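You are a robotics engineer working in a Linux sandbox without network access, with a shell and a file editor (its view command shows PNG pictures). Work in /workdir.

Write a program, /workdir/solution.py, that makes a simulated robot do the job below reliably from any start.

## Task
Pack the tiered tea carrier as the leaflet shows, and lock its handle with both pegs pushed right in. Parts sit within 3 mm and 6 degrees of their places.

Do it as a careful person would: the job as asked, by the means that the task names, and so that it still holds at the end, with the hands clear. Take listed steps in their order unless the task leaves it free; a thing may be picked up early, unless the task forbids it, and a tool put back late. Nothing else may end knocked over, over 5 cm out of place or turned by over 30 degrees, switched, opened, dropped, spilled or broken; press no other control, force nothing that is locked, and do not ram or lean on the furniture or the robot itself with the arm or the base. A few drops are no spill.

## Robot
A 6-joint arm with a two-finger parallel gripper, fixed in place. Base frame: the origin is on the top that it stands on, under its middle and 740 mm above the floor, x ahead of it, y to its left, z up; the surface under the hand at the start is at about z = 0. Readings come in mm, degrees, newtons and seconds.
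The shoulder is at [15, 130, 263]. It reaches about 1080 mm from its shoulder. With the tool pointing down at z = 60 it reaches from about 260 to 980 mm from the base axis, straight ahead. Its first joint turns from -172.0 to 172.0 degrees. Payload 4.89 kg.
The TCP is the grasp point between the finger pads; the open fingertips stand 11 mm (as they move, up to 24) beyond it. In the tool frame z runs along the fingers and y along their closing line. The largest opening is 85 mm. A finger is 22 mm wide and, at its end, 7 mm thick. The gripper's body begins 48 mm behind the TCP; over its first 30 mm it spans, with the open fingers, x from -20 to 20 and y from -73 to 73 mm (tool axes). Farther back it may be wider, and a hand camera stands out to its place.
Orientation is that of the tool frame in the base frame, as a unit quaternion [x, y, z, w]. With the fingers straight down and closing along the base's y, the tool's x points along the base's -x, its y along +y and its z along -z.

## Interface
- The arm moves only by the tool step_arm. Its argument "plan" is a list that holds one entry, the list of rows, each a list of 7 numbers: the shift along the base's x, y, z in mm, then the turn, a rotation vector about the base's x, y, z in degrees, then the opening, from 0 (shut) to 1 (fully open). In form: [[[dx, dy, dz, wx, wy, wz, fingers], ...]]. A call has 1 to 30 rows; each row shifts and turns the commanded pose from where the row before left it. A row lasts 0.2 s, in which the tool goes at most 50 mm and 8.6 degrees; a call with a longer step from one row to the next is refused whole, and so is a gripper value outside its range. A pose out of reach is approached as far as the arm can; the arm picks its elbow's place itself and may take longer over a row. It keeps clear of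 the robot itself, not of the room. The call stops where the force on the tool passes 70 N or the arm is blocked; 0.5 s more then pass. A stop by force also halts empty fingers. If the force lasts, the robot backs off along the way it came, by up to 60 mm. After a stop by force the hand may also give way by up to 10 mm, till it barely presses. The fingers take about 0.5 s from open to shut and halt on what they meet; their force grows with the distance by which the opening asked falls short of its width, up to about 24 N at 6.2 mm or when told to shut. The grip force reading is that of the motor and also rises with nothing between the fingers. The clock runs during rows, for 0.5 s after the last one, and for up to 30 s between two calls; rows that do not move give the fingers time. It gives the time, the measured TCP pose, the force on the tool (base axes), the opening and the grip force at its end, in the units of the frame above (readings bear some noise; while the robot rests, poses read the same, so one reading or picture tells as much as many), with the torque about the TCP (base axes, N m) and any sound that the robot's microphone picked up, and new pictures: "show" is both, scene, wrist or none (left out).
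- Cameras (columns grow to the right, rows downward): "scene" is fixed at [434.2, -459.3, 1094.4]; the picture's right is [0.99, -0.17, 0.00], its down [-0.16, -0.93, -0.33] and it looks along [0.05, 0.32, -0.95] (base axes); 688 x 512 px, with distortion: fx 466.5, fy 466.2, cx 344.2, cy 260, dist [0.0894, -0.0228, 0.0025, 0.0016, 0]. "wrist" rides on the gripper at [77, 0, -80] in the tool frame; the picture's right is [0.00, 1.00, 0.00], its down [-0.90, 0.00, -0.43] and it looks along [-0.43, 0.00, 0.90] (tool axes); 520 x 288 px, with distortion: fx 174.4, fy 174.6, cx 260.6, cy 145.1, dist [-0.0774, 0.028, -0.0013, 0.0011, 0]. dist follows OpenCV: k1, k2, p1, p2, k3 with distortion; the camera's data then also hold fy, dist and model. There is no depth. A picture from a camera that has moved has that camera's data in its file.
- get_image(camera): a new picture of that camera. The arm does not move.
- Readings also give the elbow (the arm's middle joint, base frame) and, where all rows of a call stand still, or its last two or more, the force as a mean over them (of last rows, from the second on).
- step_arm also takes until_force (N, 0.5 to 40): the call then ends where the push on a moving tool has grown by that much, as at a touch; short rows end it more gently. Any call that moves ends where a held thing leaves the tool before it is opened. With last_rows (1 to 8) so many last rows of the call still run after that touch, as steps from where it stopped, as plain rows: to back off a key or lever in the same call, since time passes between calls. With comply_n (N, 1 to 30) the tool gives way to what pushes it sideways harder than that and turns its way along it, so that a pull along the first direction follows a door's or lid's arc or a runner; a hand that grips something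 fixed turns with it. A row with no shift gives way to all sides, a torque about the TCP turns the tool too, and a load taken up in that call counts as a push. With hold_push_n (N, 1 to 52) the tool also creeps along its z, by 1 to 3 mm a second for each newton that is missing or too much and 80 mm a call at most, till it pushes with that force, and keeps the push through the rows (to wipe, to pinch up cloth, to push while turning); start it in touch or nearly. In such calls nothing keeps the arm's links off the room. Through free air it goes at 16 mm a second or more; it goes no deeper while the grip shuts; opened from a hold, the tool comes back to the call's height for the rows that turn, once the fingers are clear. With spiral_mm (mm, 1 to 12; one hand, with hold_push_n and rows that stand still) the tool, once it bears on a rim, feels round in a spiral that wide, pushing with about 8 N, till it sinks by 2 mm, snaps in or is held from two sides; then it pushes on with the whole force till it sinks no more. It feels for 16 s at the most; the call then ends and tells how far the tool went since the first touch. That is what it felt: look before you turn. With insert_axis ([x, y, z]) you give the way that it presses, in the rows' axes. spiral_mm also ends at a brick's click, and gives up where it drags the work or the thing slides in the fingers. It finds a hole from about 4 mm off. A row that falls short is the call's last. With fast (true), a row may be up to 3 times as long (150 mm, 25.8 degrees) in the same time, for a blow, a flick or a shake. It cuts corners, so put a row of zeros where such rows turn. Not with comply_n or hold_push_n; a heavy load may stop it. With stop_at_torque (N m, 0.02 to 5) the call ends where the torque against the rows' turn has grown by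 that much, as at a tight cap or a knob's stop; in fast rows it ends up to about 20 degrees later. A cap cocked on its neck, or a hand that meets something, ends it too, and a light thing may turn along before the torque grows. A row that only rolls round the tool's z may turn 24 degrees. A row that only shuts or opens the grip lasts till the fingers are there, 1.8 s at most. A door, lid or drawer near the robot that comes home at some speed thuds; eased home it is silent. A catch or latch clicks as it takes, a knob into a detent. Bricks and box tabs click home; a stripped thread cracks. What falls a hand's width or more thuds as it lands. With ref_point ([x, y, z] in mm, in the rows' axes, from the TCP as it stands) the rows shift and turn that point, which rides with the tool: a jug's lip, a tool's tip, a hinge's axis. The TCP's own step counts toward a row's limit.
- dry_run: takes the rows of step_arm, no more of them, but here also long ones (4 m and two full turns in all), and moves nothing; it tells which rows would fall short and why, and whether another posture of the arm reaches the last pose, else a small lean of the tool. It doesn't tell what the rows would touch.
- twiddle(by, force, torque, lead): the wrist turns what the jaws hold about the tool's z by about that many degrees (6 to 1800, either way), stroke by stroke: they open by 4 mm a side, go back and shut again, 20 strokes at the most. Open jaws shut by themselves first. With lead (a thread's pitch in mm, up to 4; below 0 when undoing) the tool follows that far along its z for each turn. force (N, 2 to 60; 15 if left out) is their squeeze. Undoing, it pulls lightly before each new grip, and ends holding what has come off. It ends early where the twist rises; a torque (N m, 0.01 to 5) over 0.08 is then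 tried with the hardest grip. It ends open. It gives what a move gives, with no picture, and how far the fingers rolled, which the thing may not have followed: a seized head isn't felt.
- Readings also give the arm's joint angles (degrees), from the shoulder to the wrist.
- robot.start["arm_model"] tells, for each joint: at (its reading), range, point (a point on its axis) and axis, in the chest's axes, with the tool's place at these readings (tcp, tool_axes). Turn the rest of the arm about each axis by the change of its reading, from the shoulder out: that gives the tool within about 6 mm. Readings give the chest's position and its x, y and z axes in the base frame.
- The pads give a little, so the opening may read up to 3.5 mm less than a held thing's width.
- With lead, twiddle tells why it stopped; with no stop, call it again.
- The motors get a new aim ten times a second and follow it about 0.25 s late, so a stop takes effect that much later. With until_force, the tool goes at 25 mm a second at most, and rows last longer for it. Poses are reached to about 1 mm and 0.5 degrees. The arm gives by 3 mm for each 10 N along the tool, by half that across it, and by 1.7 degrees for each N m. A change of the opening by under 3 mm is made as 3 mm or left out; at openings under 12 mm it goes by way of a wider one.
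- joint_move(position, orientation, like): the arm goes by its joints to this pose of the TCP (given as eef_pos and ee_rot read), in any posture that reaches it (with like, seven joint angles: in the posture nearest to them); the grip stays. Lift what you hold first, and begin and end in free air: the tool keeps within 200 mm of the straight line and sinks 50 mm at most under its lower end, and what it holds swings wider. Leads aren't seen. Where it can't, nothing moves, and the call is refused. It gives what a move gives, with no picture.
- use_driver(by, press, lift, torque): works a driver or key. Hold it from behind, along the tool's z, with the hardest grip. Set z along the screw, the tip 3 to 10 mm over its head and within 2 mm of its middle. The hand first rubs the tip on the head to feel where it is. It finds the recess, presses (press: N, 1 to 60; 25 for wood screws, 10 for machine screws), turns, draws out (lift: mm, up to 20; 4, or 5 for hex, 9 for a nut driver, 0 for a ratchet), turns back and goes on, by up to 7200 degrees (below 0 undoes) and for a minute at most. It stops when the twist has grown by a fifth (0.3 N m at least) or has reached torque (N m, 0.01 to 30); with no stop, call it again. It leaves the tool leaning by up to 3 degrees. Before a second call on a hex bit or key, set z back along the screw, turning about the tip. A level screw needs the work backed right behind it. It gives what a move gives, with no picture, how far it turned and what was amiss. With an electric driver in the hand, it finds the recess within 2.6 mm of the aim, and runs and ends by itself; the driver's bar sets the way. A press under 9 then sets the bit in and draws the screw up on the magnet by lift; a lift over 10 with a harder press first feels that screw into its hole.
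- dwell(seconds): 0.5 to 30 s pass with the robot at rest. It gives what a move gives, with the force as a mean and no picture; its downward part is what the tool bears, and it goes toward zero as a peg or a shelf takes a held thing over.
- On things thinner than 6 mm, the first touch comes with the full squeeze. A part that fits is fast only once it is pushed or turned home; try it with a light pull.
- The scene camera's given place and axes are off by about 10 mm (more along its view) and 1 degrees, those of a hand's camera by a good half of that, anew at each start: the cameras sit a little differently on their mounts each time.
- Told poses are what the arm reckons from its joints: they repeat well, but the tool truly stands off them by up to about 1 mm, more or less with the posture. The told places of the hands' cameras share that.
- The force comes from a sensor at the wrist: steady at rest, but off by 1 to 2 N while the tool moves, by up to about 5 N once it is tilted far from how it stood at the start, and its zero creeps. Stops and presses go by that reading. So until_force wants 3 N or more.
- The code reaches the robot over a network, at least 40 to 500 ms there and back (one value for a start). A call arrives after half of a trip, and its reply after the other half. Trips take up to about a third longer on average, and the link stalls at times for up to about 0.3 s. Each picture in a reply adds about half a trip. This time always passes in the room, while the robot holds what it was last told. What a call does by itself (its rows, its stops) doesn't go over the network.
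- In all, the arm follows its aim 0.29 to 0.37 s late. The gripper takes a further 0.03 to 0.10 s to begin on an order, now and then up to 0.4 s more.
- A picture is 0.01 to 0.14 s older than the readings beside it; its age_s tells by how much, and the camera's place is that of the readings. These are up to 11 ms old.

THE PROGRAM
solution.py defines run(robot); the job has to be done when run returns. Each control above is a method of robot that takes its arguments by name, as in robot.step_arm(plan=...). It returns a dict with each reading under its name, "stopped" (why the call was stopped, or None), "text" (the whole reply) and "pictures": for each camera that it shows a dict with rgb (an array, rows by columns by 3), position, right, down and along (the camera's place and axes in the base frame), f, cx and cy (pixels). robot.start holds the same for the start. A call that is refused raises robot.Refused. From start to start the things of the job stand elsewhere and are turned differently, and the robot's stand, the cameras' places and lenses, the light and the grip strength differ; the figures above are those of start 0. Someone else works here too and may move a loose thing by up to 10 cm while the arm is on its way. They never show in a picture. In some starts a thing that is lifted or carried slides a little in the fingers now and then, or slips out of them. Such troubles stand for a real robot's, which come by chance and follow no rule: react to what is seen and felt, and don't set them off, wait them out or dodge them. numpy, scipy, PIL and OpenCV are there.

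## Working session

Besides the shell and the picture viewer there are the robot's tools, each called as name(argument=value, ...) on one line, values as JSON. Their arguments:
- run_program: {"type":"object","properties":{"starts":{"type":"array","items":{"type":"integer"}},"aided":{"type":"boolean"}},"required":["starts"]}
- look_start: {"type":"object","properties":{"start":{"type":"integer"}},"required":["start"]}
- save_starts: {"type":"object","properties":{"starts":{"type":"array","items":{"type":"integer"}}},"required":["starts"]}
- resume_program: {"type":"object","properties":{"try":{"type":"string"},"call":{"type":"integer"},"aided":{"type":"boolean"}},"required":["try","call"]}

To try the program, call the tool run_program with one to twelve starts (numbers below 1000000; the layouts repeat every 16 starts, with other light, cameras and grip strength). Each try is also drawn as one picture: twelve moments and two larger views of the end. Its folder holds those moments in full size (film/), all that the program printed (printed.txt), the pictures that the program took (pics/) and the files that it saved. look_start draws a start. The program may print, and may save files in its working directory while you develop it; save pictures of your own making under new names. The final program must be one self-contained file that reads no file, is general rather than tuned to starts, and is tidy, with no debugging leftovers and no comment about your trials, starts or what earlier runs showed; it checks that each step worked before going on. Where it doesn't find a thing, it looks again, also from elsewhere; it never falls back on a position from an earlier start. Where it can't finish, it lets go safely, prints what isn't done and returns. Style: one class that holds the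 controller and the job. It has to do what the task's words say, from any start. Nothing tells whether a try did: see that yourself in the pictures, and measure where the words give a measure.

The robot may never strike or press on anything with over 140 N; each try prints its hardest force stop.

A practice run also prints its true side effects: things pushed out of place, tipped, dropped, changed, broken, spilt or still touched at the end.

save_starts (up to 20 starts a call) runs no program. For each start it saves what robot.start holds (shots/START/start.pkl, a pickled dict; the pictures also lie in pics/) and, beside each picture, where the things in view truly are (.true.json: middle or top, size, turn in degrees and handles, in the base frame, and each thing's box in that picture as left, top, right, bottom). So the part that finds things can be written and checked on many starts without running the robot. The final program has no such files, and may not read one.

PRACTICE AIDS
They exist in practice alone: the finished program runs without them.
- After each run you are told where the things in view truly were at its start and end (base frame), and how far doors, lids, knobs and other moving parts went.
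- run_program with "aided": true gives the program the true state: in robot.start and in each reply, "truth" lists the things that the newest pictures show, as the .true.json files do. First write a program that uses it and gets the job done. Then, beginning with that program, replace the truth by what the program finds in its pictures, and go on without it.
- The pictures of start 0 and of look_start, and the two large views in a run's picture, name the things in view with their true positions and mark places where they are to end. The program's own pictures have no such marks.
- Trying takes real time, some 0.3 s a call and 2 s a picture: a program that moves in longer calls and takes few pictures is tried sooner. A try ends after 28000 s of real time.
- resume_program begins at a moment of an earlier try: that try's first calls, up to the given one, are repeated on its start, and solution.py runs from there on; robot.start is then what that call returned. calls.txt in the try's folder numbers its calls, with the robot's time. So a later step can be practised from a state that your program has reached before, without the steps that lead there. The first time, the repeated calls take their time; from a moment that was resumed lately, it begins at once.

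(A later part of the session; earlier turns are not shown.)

```bash
cd /workdir; sed -n 420,800p src/e_job.py
```

```text
            shifts = None if hover is None else way_out(grasp, grips.rise, grips.width, others, (part.shape.boxes, inv(grips.poses[i]), others))
            path = None if shifts is None else route(self.tool(), hover, grips.wide, self.obstacles(), None, 42)
            if path is not None and self.in_reach(np.r_[path, [grasp], [shifted(grasp, shift) for shift in shifts]]):
                part.T = sides[side]
                return SimpleNamespace(part=part, path=path, hold=grips.poses[i], back=inv(grasp) @ hover, shifts=shifts)
        return None

    def pick(self, plan):
        """Take a part up as planned. Tells whether it was there to be taken."""
        part, self.opening = plan.part, plan.part.grips.wide
        part.misses.append(part.T @ plan.hold)
        views = [self.snap(plan.path)]
        if not self.track(part, views):
            return False
        near = twist(untwist(plan.back) * 42 / np.linalg.norm(plan.back[:3, 3]))
        views.append(self.snap(self.straight(part.T @ plan.hold @ near, 20)))
        if not self.track(part, views):
            self.move(self.straight(views[0].tool, 20))
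            return False
        self.move(self.straight(part.T @ plan.hold, 5), until_force=8)
        self.close_on(part, inv(plan.hold))
        part.misses.pop()
        if is_big(part) and gap(part.T, self.frame.T) < 35 and abs(wrap(yaw_of(part.T) - yaw_of(self.frame.T), 180)) < 20:
            self.straighten()
        else:
            self.move(through([self.tool()] + [shifted(self.tool(), shift) for shift in plan.shifts], 12))
        return True

    def straighten(self):
        """Lift a part that lies askew between the posts square to them, and check by its weight that it has come free.
        If one end stands high it is raised further, for the part would jam on its way to the level."""
        part, start, force = self.held.part, self.tool(), self.reply["wrist_force"][2]
        slope = np.degrees(np.arcsin(part.T[2, 0]))
        steeper = about(part.shape.middle, pose(pitch=-(slope + 13 * np.sign(slope)) * (abs(slope) > 13)))
        height = carry(part.T, corners(hull(part.shape.boxes)[0])[::2])[:, 2].max() + 10
        self.move(self.straight(self.aim(nearest_turn(180, self.frame.T, part.T) @ pose(z=height) @ steeper), 3))
        if force - self.reply["wrist_force"][2] > 4.5:
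            self.move(self.straight(start, 3))
            self.let_go()
            raise RuntimeError(f"the {part.kind} is wedged between the posts")

    def close_on(self, part, in_hand):
        """Shut the fingers, and check by their opening, and for a big part by a picture, that they hold it as meant."""
        look, seen = is_big(part) and part.grips is GRIPS[part.kind], None
        self.grip(0, "wrist" if look else "none")
        if abs(self.reply["opening"] - part.grips.width) > part.grips.slack:
            mislay(part, part.T[:3, 3])
            raise RuntimeError(f"the fingers didn't close on the {part.kind}")
        if look:
            view = self.last_view()
            fit = fit_edges(part.shape, view.tool @ in_hand, [view], IN_FINGERS, 2.5)
            if fit.share < 0.15:
                raise RuntimeError(f"the {part.kind} isn't held as meant")
            seen = inv(view.tool) @ fit.T if fit.share > 0.4 else in_hand
            in_hand = in_hand @ twist(untwist(inv(in_hand) @ seen) / 2)
        self.held = SimpleNamespace(part=part, origin=part.T, T=in_hand, seen=seen)

    def fetch(self, loose, targets):
        """Go for one of some parts that are alike, to hold it in a way that suits one of the targets; if none can be held so, shift one."""
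        loose.sort(key=lambda part: gap(part.T, targets[0]))
        plan = next(filter(None, (self.choose_grasp(part, GRIPS[part.kind], targets) for part in loose if is_ready(part))), None)
        if plan:
            self.pick(plan)
        else:
            self.shift(loose[0])

    # ------------------------------------------------------------ putting a part down

    def aim(self, target, shift=(0, 0, 0)):
        """The tool pose that holds the part shifted from a target, along the target's axes."""
        return target @ pose(*shift) @ inv(self.held.T)

    def offset(self, target):
        """Where the held part is, as seen from a target."""
        return (inv(target) @ self.tool() @ self.held.T)[:3, 3]

    def lower(self, target):
        """Lower the held part gently until it rests, or has been pushed up a little in a weak grip. Gives its height above the target."""
        self.step(line(self.tool(), self.aim(target, -7 * UP), 1.2, True), until_force=5)
        return self.offset(target)[2]

    def let_go(self):
        part = self.held.part
        part.T, self.held = self.tool() @ self.held.T, None
        self.grip(part.grips.loose)

    def withdraw(self, height=75):
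        """Rise straight up, open the hand and take a picture."""
        self.move(self.straight(shifted(self.tool(), height * UP), 20))
        self.opening = OPEN
        return self.snap(np.repeat([self.tool()], 2, axis=0))

    def free_spots(self, part):
        """Poses on the table, turned in all ways, that are clear of all that is known; best where a fresh picture shows it bare."""
        bearing, box, view, spots = polar(self.frame.T)[0], hull(part.shape.boxes), self.overview(), []
        places = from_polar([(bearing + aside, radius, 0, 0, 0, 0) for aside in range(-90, 91, 5) for radius in range(400, 761, 40)]) @ DOWN
        patch = lattice(*[np.linspace(low - 40, high + 40, 4) for low, high in box.reshape(3, 2)[:2]], [0])
        for turn in turns(30):
            poses = np.array([T for T in places @ turn if all(self.on_table(point, 0) for point in carry(T, patch))]).reshape(-1, 4, 4)
            bare = colour_map(view, "table")[pixels(view, project(view, carry(poses, patch))[0])].mean(1)
            room = body_gaps(poses, box, self.obstacles(without=part)).min(1, keepdims=True) - 10
            detour = [gap(T, self.frame.T) / 150 + ((polar(T)[1] - 560) / 170) ** 2 for T in poses]
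            spots += cheapest(poses, 6 * (crowding(room / 4) - bare) + detour, 12)[::3]
        if not spots:
            raise RuntimeError(f"there is no room for the {part.kind}")
        return np.array(spots)

    def set_down(self, spots):
        """Stand the held part on the table in one of these poses."""
        part = self.held.part
        targets = cheapest(spots, self.put_costs(part, spots @ inv(self.held.T)), 8)
        number, path = self.way_to([self.aim(target, 45 * UP) for target in targets])
        self.move(path)
        if not self.step(self.straight(self.aim(targets[number], 12 * UP), 5), until_force=6):
            self.lower(targets[number])
        self.let_go()
        part.T = pose(*part.T[:2, 3], 0, yaw_of(part.T))
        if part.fallen:
            mislay(part, part.T[:3, 3])
        self.move(self.straight(self.tool() @ pose(z=-45), 10))
        self.withdraw()

    def transfer(self, part, grips, spots, lie, tip=np.eye(4)):
        """Move a part to one of these poses, tipping it into a lie on the way. Tells whether there was a way to do so."""
        plan = self.choose_grasp(part, grips, spots @ inv(tip))
        if plan and self.pick(plan):
            self.held.T = self.held.T @ tip
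            lay(part, lie, part.T @ tip)
            self.set_down(spots)
        return bool(plan)

    def shift(self, part):
        """Move a part to a free spot where it can be held in any way. One that has fallen over is tipped back,
        or else put where that can be done."""
        usual = part.grips = GRIPS[part.lie]
        spots, ways = self.free_spots(part), []
        if part.lie == "lid upside down":
            ways = [(grips, spots @ down, "lid", swung) for grips, down, swung in LID_FLIPS]
        else:
            if part.lie in LIES:
                tip = tip_over(part.lie)
                ways = [(usual, spots, LIES[part.lie][0], tip)]
                costs = self.put_costs(part, spots[:, None] @ usual.poses) + self.put_costs(part, spots[:, None] @ inv(tip) @ usual.poses).min(0)
                spots = spots[np.argsort(costs.min(1))[:10]]
            ways += [(grips, spots, part.lie) for grips in [usual, *SPARE_GRIPS.get(part.lie, ())]]
        if not any(self.transfer(part, *way) for way in ways):
            mislay(part, part.T[:3, 3])
            raise RuntimeError(f"there is no way to hold the {part.kind}")

    # ------------------------------------------------------------ packing

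    def target(self, kind, seat):
        """Where a part belongs; it follows the tier that it stands in or on."""
        tiers = [part.seat for part in self.packed() if "tier" in part.kind]
        if not tiers or kind in ("handle", "peg"):
            return self.frame.T @ seat
        return self.frame.T @ pose(*tiers[-1][:2, 3], 0, wrap(yaw_of(tiers[-1]), 180)) @ seat

    def line_up(self, path, **options):
        """Move, then measure the held part and the carrier. Tells whether the carrier was made out."""
        view = self.snap(path, **options)
        self.track_held(view)
        return self.track_carrier(view, [(self.held.part.shape.boxes, view.tool @ self.held.T)])

    def peeks(self):
        """Tool poses nearby, the best first, from which the hand and the held part hide little of the carrier."""
        view, edges = self.last_view(), carry(self.frame.T, self.carrier().edges[::4, :3])
        place, into = view.tool[:3, 3], inv(view.tool @ self.held.T)
        goals, costs = [], []
        for shift, turn in itertools.product(np.vstack([ring(70, 8, 20), ring(120, 12, 20)]), (0, -45, 45, -90, 90)):
            goals.append(about(place, pose(*shift, turn)) @ view.tool)
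            points = carry(view.tool @ inv(goals[-1]), edges)
            hidden = blocked(carry(into, points), (into @ view.camera)[:3, 3], self.held.part.shape.boxes, 3)
            costs.append(-8 * (view.valid[pixels(view, project(view, points)[0])] * ~hidden).mean())
        rolls = solve_arm(np.array([view.tool] + goals)).joints[:, 5]
        return cheapest(goals, costs + np.abs(rolls[1:] - rolls[0]) / 90 + crowding(clearances(np.array(goals), *self.outfit())), 12)

    def peek(self):
        """Measure the carrier from beside it; failing that, put the held part back and look from all round."""
        peeks = self.peeks()
        if any(self.line_up(self.way_to(peeks[first::3])[1]) for first in range(3)):
            return
        self.put_back()
        any(self.track_carrier(self.look_at(self.frame.T[:3, 3] + 60 * UP, 330, yaw_of(self.frame.T) + turn)) for turn in (45, 135, 225, 315))
        raise RuntimeError("the carrier can't be made out")

    def bring(self, seat, shift):
        """Carry the held part to a shift from its seat. Gives the seat, turned as suits the hand."""
        part = self.held.part
        seats = seat @ turns(part.shape.period)
        seats = cheapest(seats, self.put_costs(part, self.frame.T @ seats @ inv(self.held.T)), 6)
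        if not seats:
            self.set_down(self.free_spots(part))
            raise RuntimeError(f"the {part.kind} had to be held in another way")
        number, path = self.way_to([self.aim(self.frame.T @ seat, shift) for seat in seats])
        before = self.frame.T
        if not self.line_up(path):
            self.peek()
        if gap(before, self.frame.T) > 8 or abs(wrap(yaw_of(before) - yaw_of(self.frame.T))) > 5:
            raise RuntimeError("the carrier has been moved")
        self.move(self.way_to([self.aim(self.frame.T @ seats[number], shift)])[1])
        return seats[number]

    def measure_seat(self, part, seat, view):
        """How far a part that was let go in the carrier lies from its seat, and how well that is seen."""
        self.track_carrier(view, [(part.shape.boxes, part.T)])
        target, screens = self.target(part.kind, seat), [(self.carrier().boxes, self.frame.T)]
        fit = max((fit_edges(part.shape, T, [view], (3, 3, 1.5, 2, 2, 3), screens=screens) for T in (target, part.T)), key=lambda fit: fit.share)
        part.T = fit.T
        return inv(target) @ fit.T, fit.share

    def sits(self, part, seat, view):
        """Tells whether a picture shows a part right in its seat; if so, it counts as packed."""
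        kind = part.kind
        off, share = self.measure_seat(part, seat, view)
        if share < 0.4 or np.linalg.norm(off[:2, 3]) > 2.5 or off[2, 3] > 2.2 or tilt_of(off) > (2 if "tier" in kind or kind == "lid" else 5):
            part.fallen = True
            if share < 0.4:
                mislay(part, part.T[:3, 3])
            return False
        part.seat = inv(self.frame.T) @ self.target(kind, seat) @ (pose(*off[:2, 3], 0, yaw_of(off)) if "tier" in kind else np.eye(4))
        self.set_frame(self.frame.T)
        return True

    def put(self, seat):
        """Lower the held part into its seat, let go, and check that it sits there."""
        part, kind = self.held.part, self.held.part.kind
        big = is_big(part)
        ready = (32 if kind == "handle" else 9 if big else 14) * UP
        seat = self.bring(seat, (OVER_POSTS - seat[2, 3]) * UP)
        for aside in ((0, 0, 0), *ring(1.3, 6)[[0, 3, 2, 5, 4, 1]]):
            self.line_up(self.straight(self.aim(self.frame.T @ seat, ready + 2 * UP), 5), until_force=6)
            target = self.target(kind, seat) @ pose(*aside)
            self.move(self.straight(self.aim(target, ready), 3))
            if self.lower(target) < (2.8 if big else 12):
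                break
        else:
            raise RuntimeError(f"the {kind} doesn't go down into its place")
        self.let_go()
        if not self.sits(part, seat, self.withdraw()):
            raise RuntimeError(f"the {kind} doesn't sit right")

    def insert_peg(self, seat):
        """Feel the handle's height with the held peg's head, feed the peg into its hole, let go, and push it home."""
        part = self.held.part
        self.bring(seat @ PEG_REST, 30 * UP)
        self.line_up(self.straight(self.aim(self.frame.T @ seat @ PEG_REST, 13 * UP), 5), until_force=6)
        home = self.frame.T @ seat
        self.held.T = self.held.T @ pose(z=-self.lower(home @ PEG_REST))
        if not self.reply["stopped"]:
            raise RuntimeError("the handle can't be felt with the peg")
        around = [self.aim(home @ PEG_REST, shift) for shift in ((0, 0, 4), (-22, 0, 4))] + [self.aim(home, (-31, 0, 2))]
        self.move(through([self.tool()] + around, 6))
        for aside, rise in ((0, 0), (0, -0.8), (0, 0.8), (1.2, 0), (-1.2, 0)):
            start, end = (self.aim(home @ pose(x, aside, rise) @ PEG_SLANT) for x in (-28, -14))
            self.move(self.straight(start, 2))
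            self.step(line(self.tool(), end, 1.5, True), until_force=5)
            if self.offset(home)[0] > -19:
                self.let_go()
                return self.push_peg(part, seat)
        self.move(self.straight(self.aim(home, (-32, 0, 1)), 5))
        raise RuntimeError("the peg doesn't go into its hole")

    def peg_gap(self, part, seat, view):
        """How far a peg in its hole is from home, or None if it isn't seen there."""
        self.track_carrier(view, [(part.shape.boxes, part.T)])
        screens = [(self.carrier().boxes, self.frame.T)]
        fit = max((fit_edges(part.shape, self.frame.T @ seat @ pose(-out), [view], (3, 1, 0.3, 1, 1, 2), screens=screens)
                   for out in range(0, 25, 3)), key=lambda fit: fit.share)
        if fit.share < 0.45:
            return None
        part.T = fit.T
        return -(inv(self.frame.T @ seat) @ fit.T)[0, 3]

    def push_peg(self, part, seat):
        """Push a peg that is in its hole right in with the shut fingertips, and check it."""
        for beyond in (1.5, 2.5, 4, None):
            out = self.peg_gap(part, seat, self.withdraw(50))
            if out is None:
                out = self.peg_gap(part, seat, self.look_at(part.T[:3, 3], 190, yaw_of(part.T) + 90))
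            if out is None:
                mislay(part, part.T[:3, 3])
                raise RuntimeError("the peg isn't in its hole")
            if out < 1 and beyond != 1.5:
                part.seat = seat
                return self.set_frame(self.frame.T)
            if beyond is None:
                raise RuntimeError("the peg doesn't go right in")
            home, self.opening = self.frame.T @ seat, 0
            costs = crowding(np.min([clearances(home @ pose(x) @ PEG_PUSHES, 0, self.obstacles(without=part)) for x in (0, -out - 6)], axis=0))
            pushes = cheapest(PEG_PUSHES, costs + 0.2 * np.arange(len(costs)) - PEG_PUSHES[:, :3, 0] @ (inv(home) @ self.tool())[:3, 0], 4)
            number, path = self.way_to([home @ pose(-out - 6, 0, 30) @ push for push in pushes])
            self.move(path)
            self.move(self.straight(home @ pose(-out - 6) @ pushes[number], 5), until_force=6)
            self.step(line(self.tool(), home @ pose(beyond) @ pushes[number], 1.5, True), until_force=4 + 2 * beyond)
            self.move(self.straight(home @ pose(-8) @ pushes[number], 5))

    def check_seat(self, part, seat):
        """Look whether a part that has got near its seat by itself sits right."""
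        view = self.look_at(part.T[:3, 3] + part.shape.height * UP, 200, polar(self.tool())[3] + 40)
        return self.track(part, [view]) and self.sits(part, nearest_turn(part.shape.period, seat, inv(self.frame.T) @ part.T), view)

    def do_step(self, kind, seat):
        """Bring one part of a kind to its seat, going on from wherever an earlier attempt has left it."""
        loose = [part for part in self.parts if part.kind == kind and part.seat is None]
        if self.held and self.held.part.grips is not GRIPS[kind]:
            self.put_back()
        for _ in range(TRIES):
            if self.held:
                return self.insert_peg(seat) if kind == "peg" else self.put(seat)
            for part in loose:
                if part.T is None:
                    self.hunt(part)
                off = inv(self.target(kind, seat)) @ part.T
                if part.lie == kind and np.linalg.norm(off[:3, 3]) < 25:
                    if kind == "peg" and abs(off[1, 3]) < 5 and abs(yaw_of(off)) < 25:
                        return self.push_peg(part, seat)
                    if kind != "peg" and self.check_seat(part, seat):
                        return
            if all(part.T is not None for part in loose):
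                self.fetch(loose, self.target(kind, seat) @ turns(SHAPES[kind].period))
        raise RuntimeError(f"the {kind} can't be taken up")

    # ------------------------------------------------------------ the whole job

    def get_clear(self):
        """Raise the hand. It keeps hold of what it carries, and eases off anything else."""
        if not self.held and self.opening == 0:
            self.grip(min(self.reply["opening"] + 12, OPEN))
        start = self.tool()
        for height in (120, 60, 30) if start[2, 3] < 260 else ():
            keys = [shifted(start, shift) for shift in way_out(start, height, *self.outfit()) or [height * UP]]
            if self.in_reach(np.array(keys)):
                self.step(through([start] + keys, 15))
                return

    def put_back(self):
        """Stand what the hand holds on the table, best where it came from."""
        if self.held:
            part, origin = self.held.part, self.held.origin
            self.set_down(origin @ turns(part.shape.period) if origin[2, 3] < 2 and not part.fallen else self.free_spots(part))

    def attempt(self, *actions):
        """Run actions in turn. Gives the trouble that ended them, if any: a failed check, a refused call or a useless picture."""
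        try:
            for action in actions:
                action()
        except (RuntimeError, self.robot.Refused, ValueError) as trouble:
            return trouble
        return None

    def insist(self, action):
        """Try an action a few times, now and then with a fresh grip. Gives the last trouble if all tries fail."""
        trouble = self.attempt(action)
        for again in range(1, TRIES):
            if trouble:
                self.attempt(self.get_clear, self.look_again)
                trouble = self.attempt(*([] if again % 2 else [self.put_back]), action)
        return trouble

    def pack(self):
        trouble = self.insist(self.take_stock)
        for kind, seat in STEPS:
            trouble = trouble or self.insist(partial(self.do_step, kind, seat))
        if trouble:
            self.insist(self.put_back)
            left = ", ".join(kind for kind, _ in STEPS[len(self.packed()) - 1:])
            print(f"Not done, because {trouble}. Still to be packed: {left}.")
        self.attempt(self.get_clear)


def run(robot):
    Packer(robot).pack()
```

```bash
cd /workdir; cat dev/tail.py; cat dev/dig.sh; ls runs | tail -30
```

```text
# ======== dev instrumentation
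import pickle, time, traceback
_NAME={'carrier frame':'frame','caddy tier':'caddy tier','cup tier':'cup tier','carrier lid':'lid','carrier handle':'handle','green tea caddy':'green caddy','yellow tea caddy':'yellow caddy','tasting cup':'cup','locking peg':'peg','tea carrier leaflet':'leaflet'}
_log=open('log.txt','w'); _snaps=[]; _calls=[0]
def L(*a): print(f'[{_calls[0]}]',*a,file=_log,flush=True)
def _f(v,n=1): return '('+' '.join(f'{x:.{n}f}' for x in v)+')'
def _d(T): u=untwist(T); return _f(u[:3])+_f(np.degrees(u[3:]))
def _wrap(name,after):
    f=getattr(Packer,name)
    def g(self,*a,**k):
        pre=dict(held=self.held and self.held.T.copy(),frame=self.frame.T,T=getattr(a[0],'T',None) if a and isinstance(a[0],SimpleNamespace) else None,t=time.process_time())
        r=f(self,*a,**k); after(self,r,pre,*a,**k); return r
    setattr(Packer,name,g)
class _R:
    def __init__(s,r): s.r=r; s.start=r.start; s.Refused=r.Refused
    def __getattr__(s,n):
        def g(**k):
            r=getattr(s.r,n)(**k); _calls[0]+=1
            if n=='dry_run' and 'would fall short' in r: L('  dry:',r['text'][:200].replace('\n',' '))
            elif n!='dry_run' and n!='get_image':
                extra=[x for x in r if x not in ('stopped','text','time_s','eef_pos','ee_rot','wrist_force','torque','opening','grasp_force','joint angles','elbow','pictures','truth','chest position','chest axes') and not x.startswith('joints allow') and 'mean' not in x]
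                extra=[x for x in extra if not x.startswith('stopped in')]
                if (r['stopped'] and 'as was asked' not in r['stopped']) or extra: L('  stop:',str(r['stopped'])[:70],[(x,r[x]) for x in extra],_f(r['wrist_force']),r['opening'])
            return r
        return g
def _snap(self,v,pre,*a,**k):
    _snaps.append(dict(call=_calls[0],reply=dict(self.reply),mount=self.mount,table=v.table,held=self.held and (self.held.part.lie,self.held.T.copy(),np.eye(4),self.held.seen),room=self.room,leaflet=self.leaflet,outline=self.outline,parts=[(p.lie,p.T,p.seat) for p in self.parts]))
_wrap('last_view',_snap)
_wrap('learn_mount',lambda s,r,pre,*a: L('mount',_d(inv(CAMERA_MOUNT)@s.mount),len(a[1])))
_wrap('take_stock',lambda s,r,pre: L('stock',[(p.kind,p.T is not None and _f([*p.T[:2,3],yaw_of(p.T)],0)) for p in s.parts],'cpu',round(time.process_time()-pre['t'])))
_wrap('track',lambda s,r,pre,p,v: L(' track',p.lie,r,p.T is not None and _f([*(p.T-pre['T'])[:2,3],wrap(yaw_of(p.T)-yaw_of(pre['T']))]),p.T is not None and is_ready(p) and round(judge(p.lie,p.T,v).quality,2)))
def _th(s,r,pre,v):
    z=(inv(pre['held'])@s.held.T)[2,3]
    y=yaw_of(inv(pre['held'])@s.held.T)
    if abs(z)>1.4 or abs(y)>0.7: L(' slid',round(z,1),round(y,1))
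_wrap('track_held',_th)
def _co(s,r,pre,p,H):
    if s.held.seen is None: return L(' closed',s.reply['opening'])
    v=_snaps.pop() and s.last_view(); f=fit_edges(p.shape,v.tool@s.held.seen,[v],(.01,)*6); L(' closed',s.reply['opening'],_f([*(inv(H)@s.held.seen)[:2,3],yaw_of(inv(H)@s.held.seen)]),f'{f.share:.2f}/{f.count:.0f}')
_wrap('close_on',_co)
_wrap('offset',lambda s,r,pre,t: L(' at',_f(r),'F',_f(s.reply['wrist_force']),'stop' if s.reply['stopped'] else ''))
def _tc(s,r,pre,v,screens=()):
    f=fit_edges(s.carrier(),s.frame.T,[v],(.01,)*6,screens=screens); L(' carrier',_d(inv(pre['frame'])@s.frame.T),r,f'{f.share:.2f}/{f.count:.0f}')
_wrap('track_carrier',_tc)
_wrap('measure_seat',lambda s,r,pre,p,*a: L(' SEAT',p.kind,_d(r[0]),f'{r[1]:.2f}'))
_wrap('peg_gap',lambda s,r,pre,p,*a: L(' PEG',r if r is None else round(r,1)))
_wrap('set_down',lambda s,r,pre,*a: L(' SET DOWN'))
_wrap('attempt',lambda s,r,pre,*a: r and L('TROUBLE',str(r)[:110],*(['ValueError']+traceback.format_tb(r.__traceback__)[-2:] if isinstance(r,ValueError) else [])))
_wrap('choose_grasp',lambda s,r,pre,p,g,t: L('GRASP',p.lie,g.width,r and (_f(polar(p.T@r.hold),0),len(r.shifts)),'cpu',round(time.process_time()-pre['t'],1),'t',s.reply['time_s']))
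_wrap('hunt',lambda s,r,pre,p: L('hunted',p.lie,_f([*p.T[:3,3],yaw_of(p.T),tilt_of(p.T)],0)))
_fl=find_lie
def find_lie(kind,views,known,place):
    f=_fl(kind,views,known,place); tr=[t for t in _snaps[-1]['reply'].get('truth',[]) if _NAME.get(t['name'])==kind]
    t=min(tr,key=lambda t:np.linalg.norm(t['centre']-place),default=None); _snaps[-1]['examine']=(kind,len(views),place,t)
    if f is None: L(' EXAM',kind,len(views),'none',_f(place,0),t and (t['centre'],t['tilt'])); return f
    O=f.T@own_frame(f.lie)
    L(' EXAM',f.lie,len(views),f'r{f.rating:.2f}',f'tilt {tilt_of(O):.0f} z {f.T[2,3]:.0f}',t and f"| true tilt {t['tilt']} z {t['centre'][2]:.0f} err "+_f(carry(O,SHAPES[kind].middle[None])[0]-t['centre'],0)); return f
_wrap('mind_leaflet',lambda s,r,pre,*a: L('leaflet',r and _f([*s.leaflet[:2,3],yaw_of(s.leaflet)],0)))
import os
if os.path.exists('/workdir/dev/hook.py'): exec(open('/workdir/dev/hook.py').read())
_run=run
def run(robot):
    _t=time.time()
    try: _run(_R(robot))
    except Exception: L(traceback.format_exc()[-700:]); print(traceback.format_exc().splitlines()[-1][:100])
    L('real',round(time.time()-_t),'cpu',round(time.process_time()))
    pickle.dump(_snaps,open('snaps.pkl','wb'))
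#!/bin/bash
for d in /workdir/runs/$1_start*; do echo "== ${d##*_} $(cat $d/printed.txt | head -3) | $(grep -c SEAT $d/log.txt) seats, xy $(grep SEAT $d/log.txt | sed 's/.*SEAT [a-z ]*(//; s/).*//' | awk '{e=sqrt($1*$1+$2*$2); if(e>m)m=e; if($3>z)z=$3} END{printf "%.1f z %.1f", m,z}') | $(grep PEG $d/log.txt | awk '{printf "%s ", $3}') | $(grep TROUBLE $d/log.txt | cut -c1-70 | sed 's/TROUBLE//; s/ out of the fingers//' | head -12 | tr '\n' ';')"; done
044_start70
044_start71
044_start72
044_start73
044_start74
044_start75
045_start76
045_start77
045_start78
045_start79
045_start80
045_start81
045_start82
045_start83
045_start84
045_start85
045_start86
045_start87
046_start88
046_start89
046_start90
046_start91
046_start92
046_start93
046_start94
046_start95
046_start96
046_start97
046_start98
046_start99
```

```bash
cd /workdir; grep -n -B14 -A22 "doesn't sit right" runs/046_start89/log.txt | cut -c1-150 | head -70
```

```text
30-[77]  carrier (0.3 0.4 0.0)(-0.0 0.0 -0.1) True 0.64/95
31-[79]  at (-0.5 0.3 -0.5) F (0.2 0.1 1.2) stop
32-[82]  carrier (-0.1 -0.1 0.1)(-0.0 0.0 0.2) True 0.74/161
33-[82]  SEAT yellow caddy (0.1 0.2 -1.1)(0.1 -0.0 0.0) 0.90
34-[83] GRASP cup tier 6 ('(-2 215 46 153 -24 0)', 3) cpu 0.6 t 286.8
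35-[84]  track cup tier True (0.6 -0.2 -0.3) 0.58
36-[85]  track cup tier True (0.2 -0.1 -0.0) 0.56
37-[87]  closed 6.1 (0.0 -0.4 -0.4) 0.73/78
38-[90]  carrier (0.0 0.0 0.0)(0.0 0.0 0.0) False 0.29/18
39-[92]  carrier (-0.3 -0.5 -0.1)(0.0 0.0 -0.2) True 0.80/217
40-[95]  carrier (0.0 0.0 0.0)(0.0 0.0 -0.0) False 0.26/24
41-[97]  at (-0.4 -0.4 0.1) F (0.5 -1.3 -0.5) stop
42-[100]  carrier (0.9 7.1 -0.0)(0.0 0.0 0.6) True 0.37/48
43-[100]  SEAT cup tier (1.0 7.0 -0.2)(-0.3 -0.4 -0.6) 0.93
44:[100] TROUBLE the cup tier doesn't sit right
45-[104]  track cup tier True (0.3 -0.1 -0.0) 0.51
46-[106]  track cup tier True (-0.4 0.6 -0.0) 0.7
47-[106]  carrier (-0.0 -0.0 0.0)(-0.0 0.0 -0.0) False 0.07/27
48-[106]  SEAT cup tier (0.6 7.2 -0.4)(-0.3 -0.0 -0.6) 0.88
49-[107] GRASP cup tier 6 ('(-12 699 103 126 -8 0)', 1) cpu 0.3 t 354.0
50-[108]  track cup tier True (0.8 -0.5 0.4) 0.48
51-[109]  track cup tier True (-0.3 0.2 -0.1) 0.45
52-[111]  closed 6.1 (0.1 -0.4 -0.3) 0.52/64
53-[114]  carrier (-0.1 -0.0 -0.0)(0.0 -0.0 0.0) False 0.80/27
54-[116]  carrier (-0.8 -6.0 -0.1)(0.0 -0.0 -0.6) True 0.82/250
55-[119]  carrier (0.0 0.0 -0.0)(-0.0 0.0 -0.0) False 0.35/26
56-[121]  at (-0.1 -0.1 0.8) F (-0.3 -0.4 0.0) stop
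57-[124]  carrier (-0.1 -0.7 -0.0)(0.0 -0.0 0.0) True 0.50/88
58-[124]  SEAT cup tier (0.3 -0.5 -0.2)(-0.5 -0.4 -0.1) 0.94
59-[125] GRASP cup 40 ('(-35 535 36 160 0 -0)', 1) cpu 0.2 t 396.7
60-[126]  track cup True (0.5 0.0 0.0) 0.81
61-[127]  track cup True (-0.0 -0.0 0.0) 0.8
62-[129]  closed 38.7
63-[132]  carrier (0.6 -0.5 -0.1)(0.0 0.0 0.2) True 0.92/107
64-[135]  carrier (0.1 0.1 0.3)(-0.0 0.0 -0.0) True 0.85/96
65-[137]  at (-0.6 0.0 -0.8) F (0.2 -0.5 0.4) stop
66-[140]  carrier (-0.4 0.3 -0.2)(-0.0 -0.0 -0.1) True 0.89/132
```

```bash
cd /workdir; grep -n -E "TROUBLE|hunted|EXAM|SET DOWN|GRASP peg|PEG|stop:" runs/046_start99/log.txt | cut -c1-150 | head -70; tail -1 runs/046_start99/log.txt; tail -2 runs/046_start99/calls.txt | cut -c1-200
```

```text
89:[184] GRASP peg 16 ('(29 769 27 155 0 -0)', 1) cpu 0.1 t 535.9
98:[202]  PEG 15.2
100:[209]  PEG 0.4
101:[210] GRASP peg 16 ('(18 791 27 -82 0 0)', 1) cpu 0.1 t 595.2
105:[217]   stop: stopped in row 18: the held thing left the tool; the commanded pose is [('heard', 'thud')] (0.0 0.6 -0.1) 0.0
106:[217] TROUBLE the peg slipped out of the fingers
107:[233]  EXAM peg on end 4 r0.41 tilt 101 z 32 None
108:[239]  EXAM peg on its right side 4 r0.75 tilt 90 z 0 None
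110:[239] hunted peg on its right side (732 221 0 117 0)
111:[241] GRASP peg on its right side 20 ('(17 711 27 117 -48 0)', 1) cpu 0.6 t 674.0
116:[256]  SET DOWN
117:[269]  EXAM peg on end 4 r0.84 tilt 88 z 0 None
118:[269] hunted peg on end (540 6 0 -179 0)
119:[271] GRASP peg on end 16 ('(1 500 27 -179 -48 0)', 1) cpu 0.6 t 762.6
123:[276]   stop: stopped in row 6: the held thing left the tool; the commanded pose is  [] (-0.9 1.9 -0.1) 0.0
124:[276] TROUBLE the peg slipped out of the fingers
125:[292]  EXAM peg upside down 4 r0.81 tilt 178 z 0 None
126:[292] hunted peg upside down (576 6 0 180 0)
127:[294] GRASP peg upside down 16 ('(1 535 27 180 -48 0)', 1) cpu 0.6 t 814.8
132:[308]  SET DOWN
133:[320]  EXAM peg on end 4 r0.82 tilt 89 z 0 None
134:[320] hunted peg on end (218 453 0 119 0)
135:[322] GRASP peg on end 16 ('(69 467 27 119 -48 0)', 1) cpu 0.8 t 890.0
139:[331]   stop: stopped in row 19: the held thing left the tool; the commanded pose is [('heard', 'thud')] (0.5 1.6 -1.0) 0.0
140:[331] TROUBLE the peg slipped out of the fingers
141:[347]  EXAM peg on its left side 4 r0.79 tilt 90 z 0 None
142:[347] hunted peg on its left side (503 -9 0 152 0)
143:[349] GRASP peg on its left side 20 ('(-2 461 27 152 -48 0)', 1) cpu 0.6 t 967.1
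148:[363]  SET DOWN
149:[375]  EXAM peg on end 4 r0.85 tilt 88 z 0 None
151:[375] hunted peg on end (617 55 0 1 0)
152:[377] GRASP peg on end 16 ('(6 544 28 -179 40 0)', 1) cpu 0.7 t 1035.8
157:[391]  SET DOWN
158:[403]  EXAM peg 4 r0.83 tilt 0 z -0 None
162:[403] hunted peg (617 57 -0 -60 0)
163:[404] GRASP peg 16 ('(6 559 27 -60 0 0)', 1) cpu 0.1 t 1108.2
172:[421]  PEG 12.7
174:[428]  PEG 0.7
[430] real 1415 cpu 126
429 1168.8 s dry_run
430 1171.8 s step_arm
```

```bash
cd /workdir; cat src/a_geom.py src/b_shapes.py
```

```text
"""Pack the tiered tea carrier and lock its handle with both pegs.

Lengths are in mm and angles in degrees. A pose is a 4 x 4 matrix in the base frame. A part's
own frame has its origin in the middle of its underside and its x along its length.
"""
import itertools
from functools import partial
from types import SimpleNamespace

import cv2
import numpy as np
from scipy.ndimage import uniform_filter
from scipy.optimize import minimize
from scipy.spatial.transform import Rotation


# ---------------------------------------------------------------- poses

def pose(x=0.0, y=0.0, z=0.0, yaw=0.0, pitch=0.0, roll=0.0):
    T = np.eye(4)
    T[:3, :3] = Rotation.from_euler("ZYX", [yaw, pitch, roll], degrees=True).as_matrix()
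    T[:3, 3] = x, y, z
    return T


def twist(step):
    """The pose of a small step: a shift, then a rotation vector in radians."""
    T = np.eye(4)
    T[:3, :3] = Rotation.from_rotvec(step[3:]).as_matrix()
    T[:3, 3] = step[:3]
    return T


def untwist(T):
    return np.r_[T[:3, 3], Rotation.from_matrix(T[:3, :3]).as_rotvec()]


def inv(T):
    return np.linalg.inv(T)


def about(point, T):
    """The same motion with its turn made about a point."""
    return pose(*point) @ T @ inv(pose(*point))


def carry(T, points):
    return points @ np.swapaxes(T[..., :3, :3], -1, -2) + T[..., None, :3, 3]


def wrap(angle, period=360.0):
    return (angle + period / 2) % period - period / 2


def yaw_of(T):
    return np.degrees(np.arctan2(T[1, 0], T[0, 0]))


def tilt_of(T):
    return np.degrees(np.arccos(np.clip(T[2, 2], -1, 1)))


def gap(A, B):
    """The level distance between two poses."""
    return np.linalg.norm(A[:2, 3] - B[:2, 3])


def ring(radius, count, z=0.0, x=0.0):
    a = (np.arange(count) + 0.5) * 2 * np.pi / count
    return np.c_[x + radius * np.cos(a), radius * np.sin(a), np.full(count, z)]


def lattice(xs, ys, zs):
    return np.array(list(itertools.product(xs, ys, zs)), float)


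def corners(box):
    return lattice(box[0:2], box[2:4], box[4:6])


def cheapest(options, costs, count):
    """The few options that cost least, in order; an endless cost rules one out."""
    return [options[i] for i in np.argsort(costs)[:count] if np.isfinite(costs[i])]

# ---------------------------------------------------------------- the parts' shapes
# A box is (x0, x1, y0, y1, z0, z1). An edge sample is a row of 13 numbers: its place, its
# direction, the normals of the two faces that meet there, and its sort.

SMOOTH, CREASE, BRIGHT_RIM = 0, 1, 2


def both_ends(*boxes):
    return [b for x0, x1, *rest in boxes for b in ((x0, x1, *rest), (-x1, -x0, *rest))]


def rim_boxes(a, b, inner_a, inner_b, z0, z1):
    return both_ends((inner_a, a, -b, b, z0, z1)) + [(-a, a, inner_b, b, z0, z1), (-a, a, -b, -inner_b, z0, z1)]


def box_edges(boxes, spacing):
    """Samples of the outward edges of a body that is made of boxes."""
    rows, eye, solid = [], np.eye(3), np.array(boxes, float).reshape(-1, 3, 2)
    for box, axis, i, j in itertools.product(solid, range(3), (0, 1), (0, 1)):
        u, v = (axis + 1) % 3, (axis + 2) % 3
        length = box[axis, 1] - box[axis, 0]
        count = max(1, round(length / spacing))
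        for k in range(count):
            place = eye[axis] * (box[axis, 0] + length * (k + 0.5) / count) + eye[u] * box[u, i] + eye[v] * box[v, j]
            rows.append([*place, *eye[axis], *eye[u] * (2 * i - 1), *eye[v] * (2 * j - 1), CREASE])
    edges = np.unique(np.array(rows), axis=0)
    for a, b in ((1, 1), (1, -1), (-1, 1)):
        probe = (edges[:, :3] + 0.2 * (a * edges[:, 6:9] + b * edges[:, 9:12]))[:, None]
        edges = edges[~((probe > solid[..., 0]) & (probe < solid[..., 1])).all(2).any(1)]
    return edges


def circle_edge(radius, z, count, x=0.0, up=1, outward=1, sort=CREASE):
    out = ring(1, count)
    face = np.tile([0, 0, up], (count, 1))
    return np.c_[ring(radius, count, z, x), np.cross(face, out), face, outward * out, np.full(count, sort)]


def side_edges(radius, z, flare=0.0, count=48):
    """Samples round a turned wall; only those on the outline show."""
    out = ring(1, count)
    facets = [carry(pose(yaw=turn * 180 / count), out) - [0, 0, flare] for turn in (-1, 1)]
    return np.c_[ring(radius, count, z), out * flare + [0, 0, 1], *facets, np.full(count, SMOOTH)]


def round_boxes(radius, z0, z1):
    return [(-radius * a, radius * a, -radius * b, radius * b, z0, z1) for a, b in ((0.92, 0.38), (0.7, 0.7), (0.38, 0.92))]


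def box_halo(x0, x1, b, top, margin, spacing=20):
    """Rows (x, y, height, outward x, outward y) of places just beside an oblong."""
    xs = np.linspace(x0, x1, int((x1 - x0) / spacing) + 4)[1:-1]
    ys = np.linspace(-b, b, int(2 * b / spacing) + 4)[1:-1]
    return np.array([(x, s * (b + margin), top, 0, s) for x in xs for s in (-1, 1)]
                    + [(x + s * margin, y, top, s, 0) for y in ys for x, s in ((x0, -1), (x1, 1))], float)


def moved_boxes(boxes, T):
    points = np.array([carry(T, corners(box)) for box in boxes])
    return np.stack([points.min(1), points.max(1)], 2).reshape(-1, 6)


def moved_edges(edges, T):
    return np.c_[carry(T, edges[:, :3]), (edges[:, 3:12].reshape(-1, 3, 3) @ T[:3, :3].T).reshape(-1, 9), edges[:, 12]]


def hull(boxes):
    return np.c_[boxes[:, 0::2].min(0), boxes[:, 1::2].max(0)].reshape(1, 6)


def round_halo(radius, top):
    return np.c_[ring(radius, 16, top), ring(1, 16)[:, :2]]


def make_body(boxes, lumps, period, **more):
    """boxes: for keeping clear; lumps: convex pieces, by their corners; period: the turn that leaves the part the same."""
    middle = (lumps.min((0, 1)) + lumps.max((0, 1))) / 2
    return SimpleNamespace(boxes=boxes, lumps=lumps, period=period, middle=middle, size=np.linalg.norm(lumps - middle, axis=2).max(), **more)


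def make_shape(boxes, edges, skin, halo, period, cell, colours, profile=()):
    """skin: (colour, points) that show from above; cell: the step of a search for the part;
    colours: what its middle may look like; profile: the radii and heights of a turned part."""
    lumps = [np.vstack([ring(radius, 20, z) for radius, z in profile])] if profile else [corners(box) for box in boxes]
    return make_body(np.array(boxes, float), np.array(lumps), period, edges=np.vstack(edges), skin=skin, halo=halo,
                     cell=cell, colours=colours, height=skin[-1][1][0, 2])


def tier_shape(pockets, radius, ribs):
    boxes = rim_boxes(80, 55, 74, 49, 5, 51) + [(-80, 80, -55, 55, 5, 14)]
    edges = [box_edges(boxes, 7)] + [circle_edge(radius, 14, 20, x, outward=-1) for x in pockets]
    rim = np.vstack([lattice(range(-60, 61, 20), (-52, 52), [51]), lattice((-77, 77), range(-40, 41, 20), [51])])
    skin = [("red", rim), ("red", np.vstack([ring(radius / 2, 5, 10, x) for x in pockets])),
            ("gold", np.vstack([lattice(ribs, (-14, 0, 14), [14]), lattice((-30, 0, 30), (-29, 29), [14])]))]
    return make_shape(boxes + [(-73, 73, -48, 48, 0, 5)], edges, skin, box_halo(-80, 80, 55, 51, 7), 180, 6, ("red", "gold"))


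def frame_shape():
    boxes = rim_boxes(97, 63, 74, 49, 0, 18) + [(-97, 97, -63, 63, 0, 13)]
    boxes += both_ends((82.3, 91.7, -17.8, 17.8, 0, 139), (82.3, 91.7, -10, 10, 0, 166.5))
    skin = [("dark", lattice(range(-90, 91, 30), (-56, -20, 20, 56), [18])),
            ("dark", lattice((-87, 87), (-6, 6), (60, 100, 135, 155)))]
    return make_shape(boxes, [box_edges(boxes, 7)], skin, box_halo(-97, 97, 63, 18, 8), 180, 7, ("dark",))


def lid_shape():
    boxes = [(-80, 80, -55, 55, 5, 13)]
    edges = [box_edges(boxes, 6), circle_edge(9.3, 31, 14)]
    skin = [("red", lattice((-75, -55, -35, 35, 55, 75), (-50, -28, 0, 28, 50), [13])), ("red", lattice([0], (-34, 34), [13]))]
    boxes += [(-73, 73, -48, 48, 0, 5)] + round_boxes(10, 13, 31)
    return make_shape(boxes, edges, skin, box_halo(-80, 80, 55, 13, 7), 180, 6, ("red", "yellow"))


def handle_shape():
    boxes = [(-81.2, 81.2, -18, 18, 0, 12), (-114, 114, 11, 18, 0, 12), (-114, 114, -18, -11, 0, 12),
             (-62, 62, -7, 7, 38, 52), (-62.5, 62.5, -8.9, 8.9, 40, 50)]
    boxes += both_ends((92.8, 114, -18, 18, 0, 12), (48.5, 59.5, -7, 7, 12, 38))
    skin = [("dark", lattice((-108, -72, -40, -15, 15, 40, 72, 108), (-12, 12), [12])), ("dark", lattice(range(-56, 57, 28), [0], [48]))]
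    return make_shape(boxes, [box_edges(boxes, 5)], skin, box_halo(-114, 114, 18, 12, 7), 180, 5, ("dark",))


def peg_shape():
    """The origin is under the head's middle and the shank points along x."""
    boxes = [(-8.6, 8.6, -7.6, 7.6, 0.4, 19.6), (8.6, 29, -4, 4, 1, 8)]
    tip = [(33.7, y, z, 0, 1, 0, 1, 0, 0, 0, 0, s, CREASE) for y in (-1.2, 0, 1.2) for z, s in ((2.6, -1), (6.4, 1))]
    edges = box_edges(boxes, 2.5)
    skin = [("tan", lattice((-4, 4), (-4, 4), [17])), ("tan", lattice((14, 19, 24, 29), [0], [6]))]
    head, shank = box_halo(-9, 9, 8, 20, 5, 9), box_halo(9, 34, 4, 8, 5, 9)
    halo = np.vstack([head[head[:, 3] < 1], shank[shank[:, 3] > -1]])
    return make_shape(boxes + [(29, 34, -2, 2, 2.5, 6.5)], [edges[edges[:, 0] < 28.9], tip], skin, halo, 360, 3, ("tan",))


def caddy_shape(colour):
    edges = [circle_edge(23.7, 33, 40), circle_edge(23.3, 0.5, 24, up=-1)] + [side_edges(23.7, z) for z in (6, 13, 20, 27)]
    skin = [(colour, np.vstack([ring(19, 10, 33), ring(8, 4, 33)]))]
    return make_shape(round_boxes(23.5, 0, 33), edges, skin, round_halo(29, 33), 0, 4, (colour,), ((23.5, 0), (23.7, 33)))


def cup_shape():
    edges = [circle_edge(20, 32.7, 32, sort=BRIGHT_RIM), circle_edge(17.7, 32.7, 32, outward=-1, sort=BRIGHT_RIM)]
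    edges += [side_edges(r, z, 0.1) for r, z in ((18, 14), (18.7, 20))]
    skin = [("white", np.vstack([ring(18, 12, 33), ring(8, 4, 33)]))]
    boxes, profile = round_boxes(18.5, 12, 32) + round_boxes(15, 0, 12), ((13.8, 0), (16.3, 3), (17.9, 8), (19.9, 33))
    return make_shape(boxes, edges, skin, round_halo(25, 33), 0, 3, ("white",), profile)


SHAPES = {
    "frame": frame_shape(),
    "caddy tier": tier_shape((-34, 34), 25, (-5, 0, 5)),
    "cup tier": tier_shape((-47, 0, 47), 18.7, (-23.5, 23.5)),
    "lid": lid_shape(),
    "handle": handle_shape(),
    "green caddy": caddy_shape("green"),
    "yellow caddy": caddy_shape("yellow"),
    "cup": cup_shape(),
    "peg": peg_shape(),
}
KINDS = list(SHAPES)

# How a part may lie after a fall. Each lie comes from an earlier one by a turn about z and a tip backwards about y.
# Then follow the height of the part's middle in both, and the width along y and the period in the new one.
LIES = {
    "peg on end": ("peg", 0, 90, 10, 9, 16, 360),
    "peg upside down": ("peg on end", 0, 90, 9, 10, 16, 360),
    "peg on its left side": ("peg on end", 90, 90, 9, 8, 20, 360),
    "peg on its right side": ("peg on end", -90, 90, 9, 8, 20, 360),
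    "cup on its side": ("cup", 0, 85, 20, 18.9, 39, 360),
    "cup upside down": ("cup on its side", 0, 95, 18.9, 13, 39, 0),
    "green caddy on its side": ("green caddy", 0, 90, 16.5, 23.7, 47.5, 360),
    "green caddy upside down": ("green caddy on its side", 0, 90, 23.7, 16.5, 47.5, 0),
    "yellow caddy on its side": ("yellow caddy", 0, 90, 16.5, 23.7, 47.5, 360),
    "yellow caddy upside down": ("yellow caddy on its side", 0, 90, 23.7, 16.5, 47.5, 0),
    "handle on its edge": ("handle", 90, 27, 26, 31.3, 228, 360),
    "handle on its side": ("handle on its edge", 0, 75.7, 31.3, 14.5, 228, 360),
    "lid upside down": ("lid", 0, 180, 15.5, 15.5, 110, 180),
}


def tip_over(lie):
    """The pose that the frame of the earlier lie has in this one."""
    _, turn, tip, before, after, *_ = LIES[lie]
    return pose(z=after, pitch=-tip) @ pose(z=-before, yaw=turn)


def own_frame(lie):
    """The pose that a part's own frame has in the frame of one of its lies."""
    return tip_over(lie) @ own_frame(LIES[lie][0]) if lie in LIES else np.eye(4)


def lying_shape(lie):
    shape = SHAPES[next(kind for kind in KINDS if lie.startswith(kind + " "))]
    T = own_frame(lie)
    return make_body(moved_boxes(shape.boxes, T), carry(T, shape.lumps), LIES[lie][6])


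SHAPES.update({lie: lying_shape(lie) for lie in LIES})

LEAFLET = np.array([[-210, 210, -3, 3, 0, 297]], float), pose(y=-67, roll=-26.8)
LEAFLET_TILES = carry(LEAFLET[1], lattice(range(-220, 220, 44), [0], range(-8, 297, 44))[:, None] + corners((0, 44, -4, 4, 0, 44)))
BEHIND_LEAFLET = np.array([[-210, 210, 0, 130, 0, 120], [-1500, 1500, 130, 400, 0, 1500]], float)

# The leaflet's steps: each part with its place in the frame.
STEPS = [
    ("caddy tier", pose(z=13)),
    ("green caddy", pose(-34, 0, 22.5)),
    ("yellow caddy", pose(34, 0, 22.5)),
    ("cup tier", pose(z=59)),
    ("cup", pose(0, 0, 68.5)),
    ("cup", pose(-47, 0, 68.5)),
    ("cup", pose(47, 0, 68.5)),
    ("lid", pose(z=105)),
    ("handle", pose(z=139)),
    ("peg", pose(-100.6, 0, 151)),
    ("peg", pose(100.6, 0, 151, 180)),
]


def joined(members):
    """One shape from shapes at poses that are about square to one another, less the edges where they touch."""
    boxes, edges = [], []
    for shape, T in members:
        boxes.append(moved_boxes(shape.boxes, pose(*T[:3, 3], 180 * round(yaw_of(T) / 180))))
        edges.append(moved_edges(shape.edges, T))
    for i, j in itertools.permutations(range(len(members)), 2):
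        points = edges[i][:, None, :3]
        edges[i] = edges[i][~((points > boxes[j][:, 0::2] - 1.2) & (points < boxes[j][:, 1::2] + 1.2)).all(2).any(1)]
    return SimpleNamespace(boxes=np.vstack(boxes), edges=np.vstack(edges), period=180)
```

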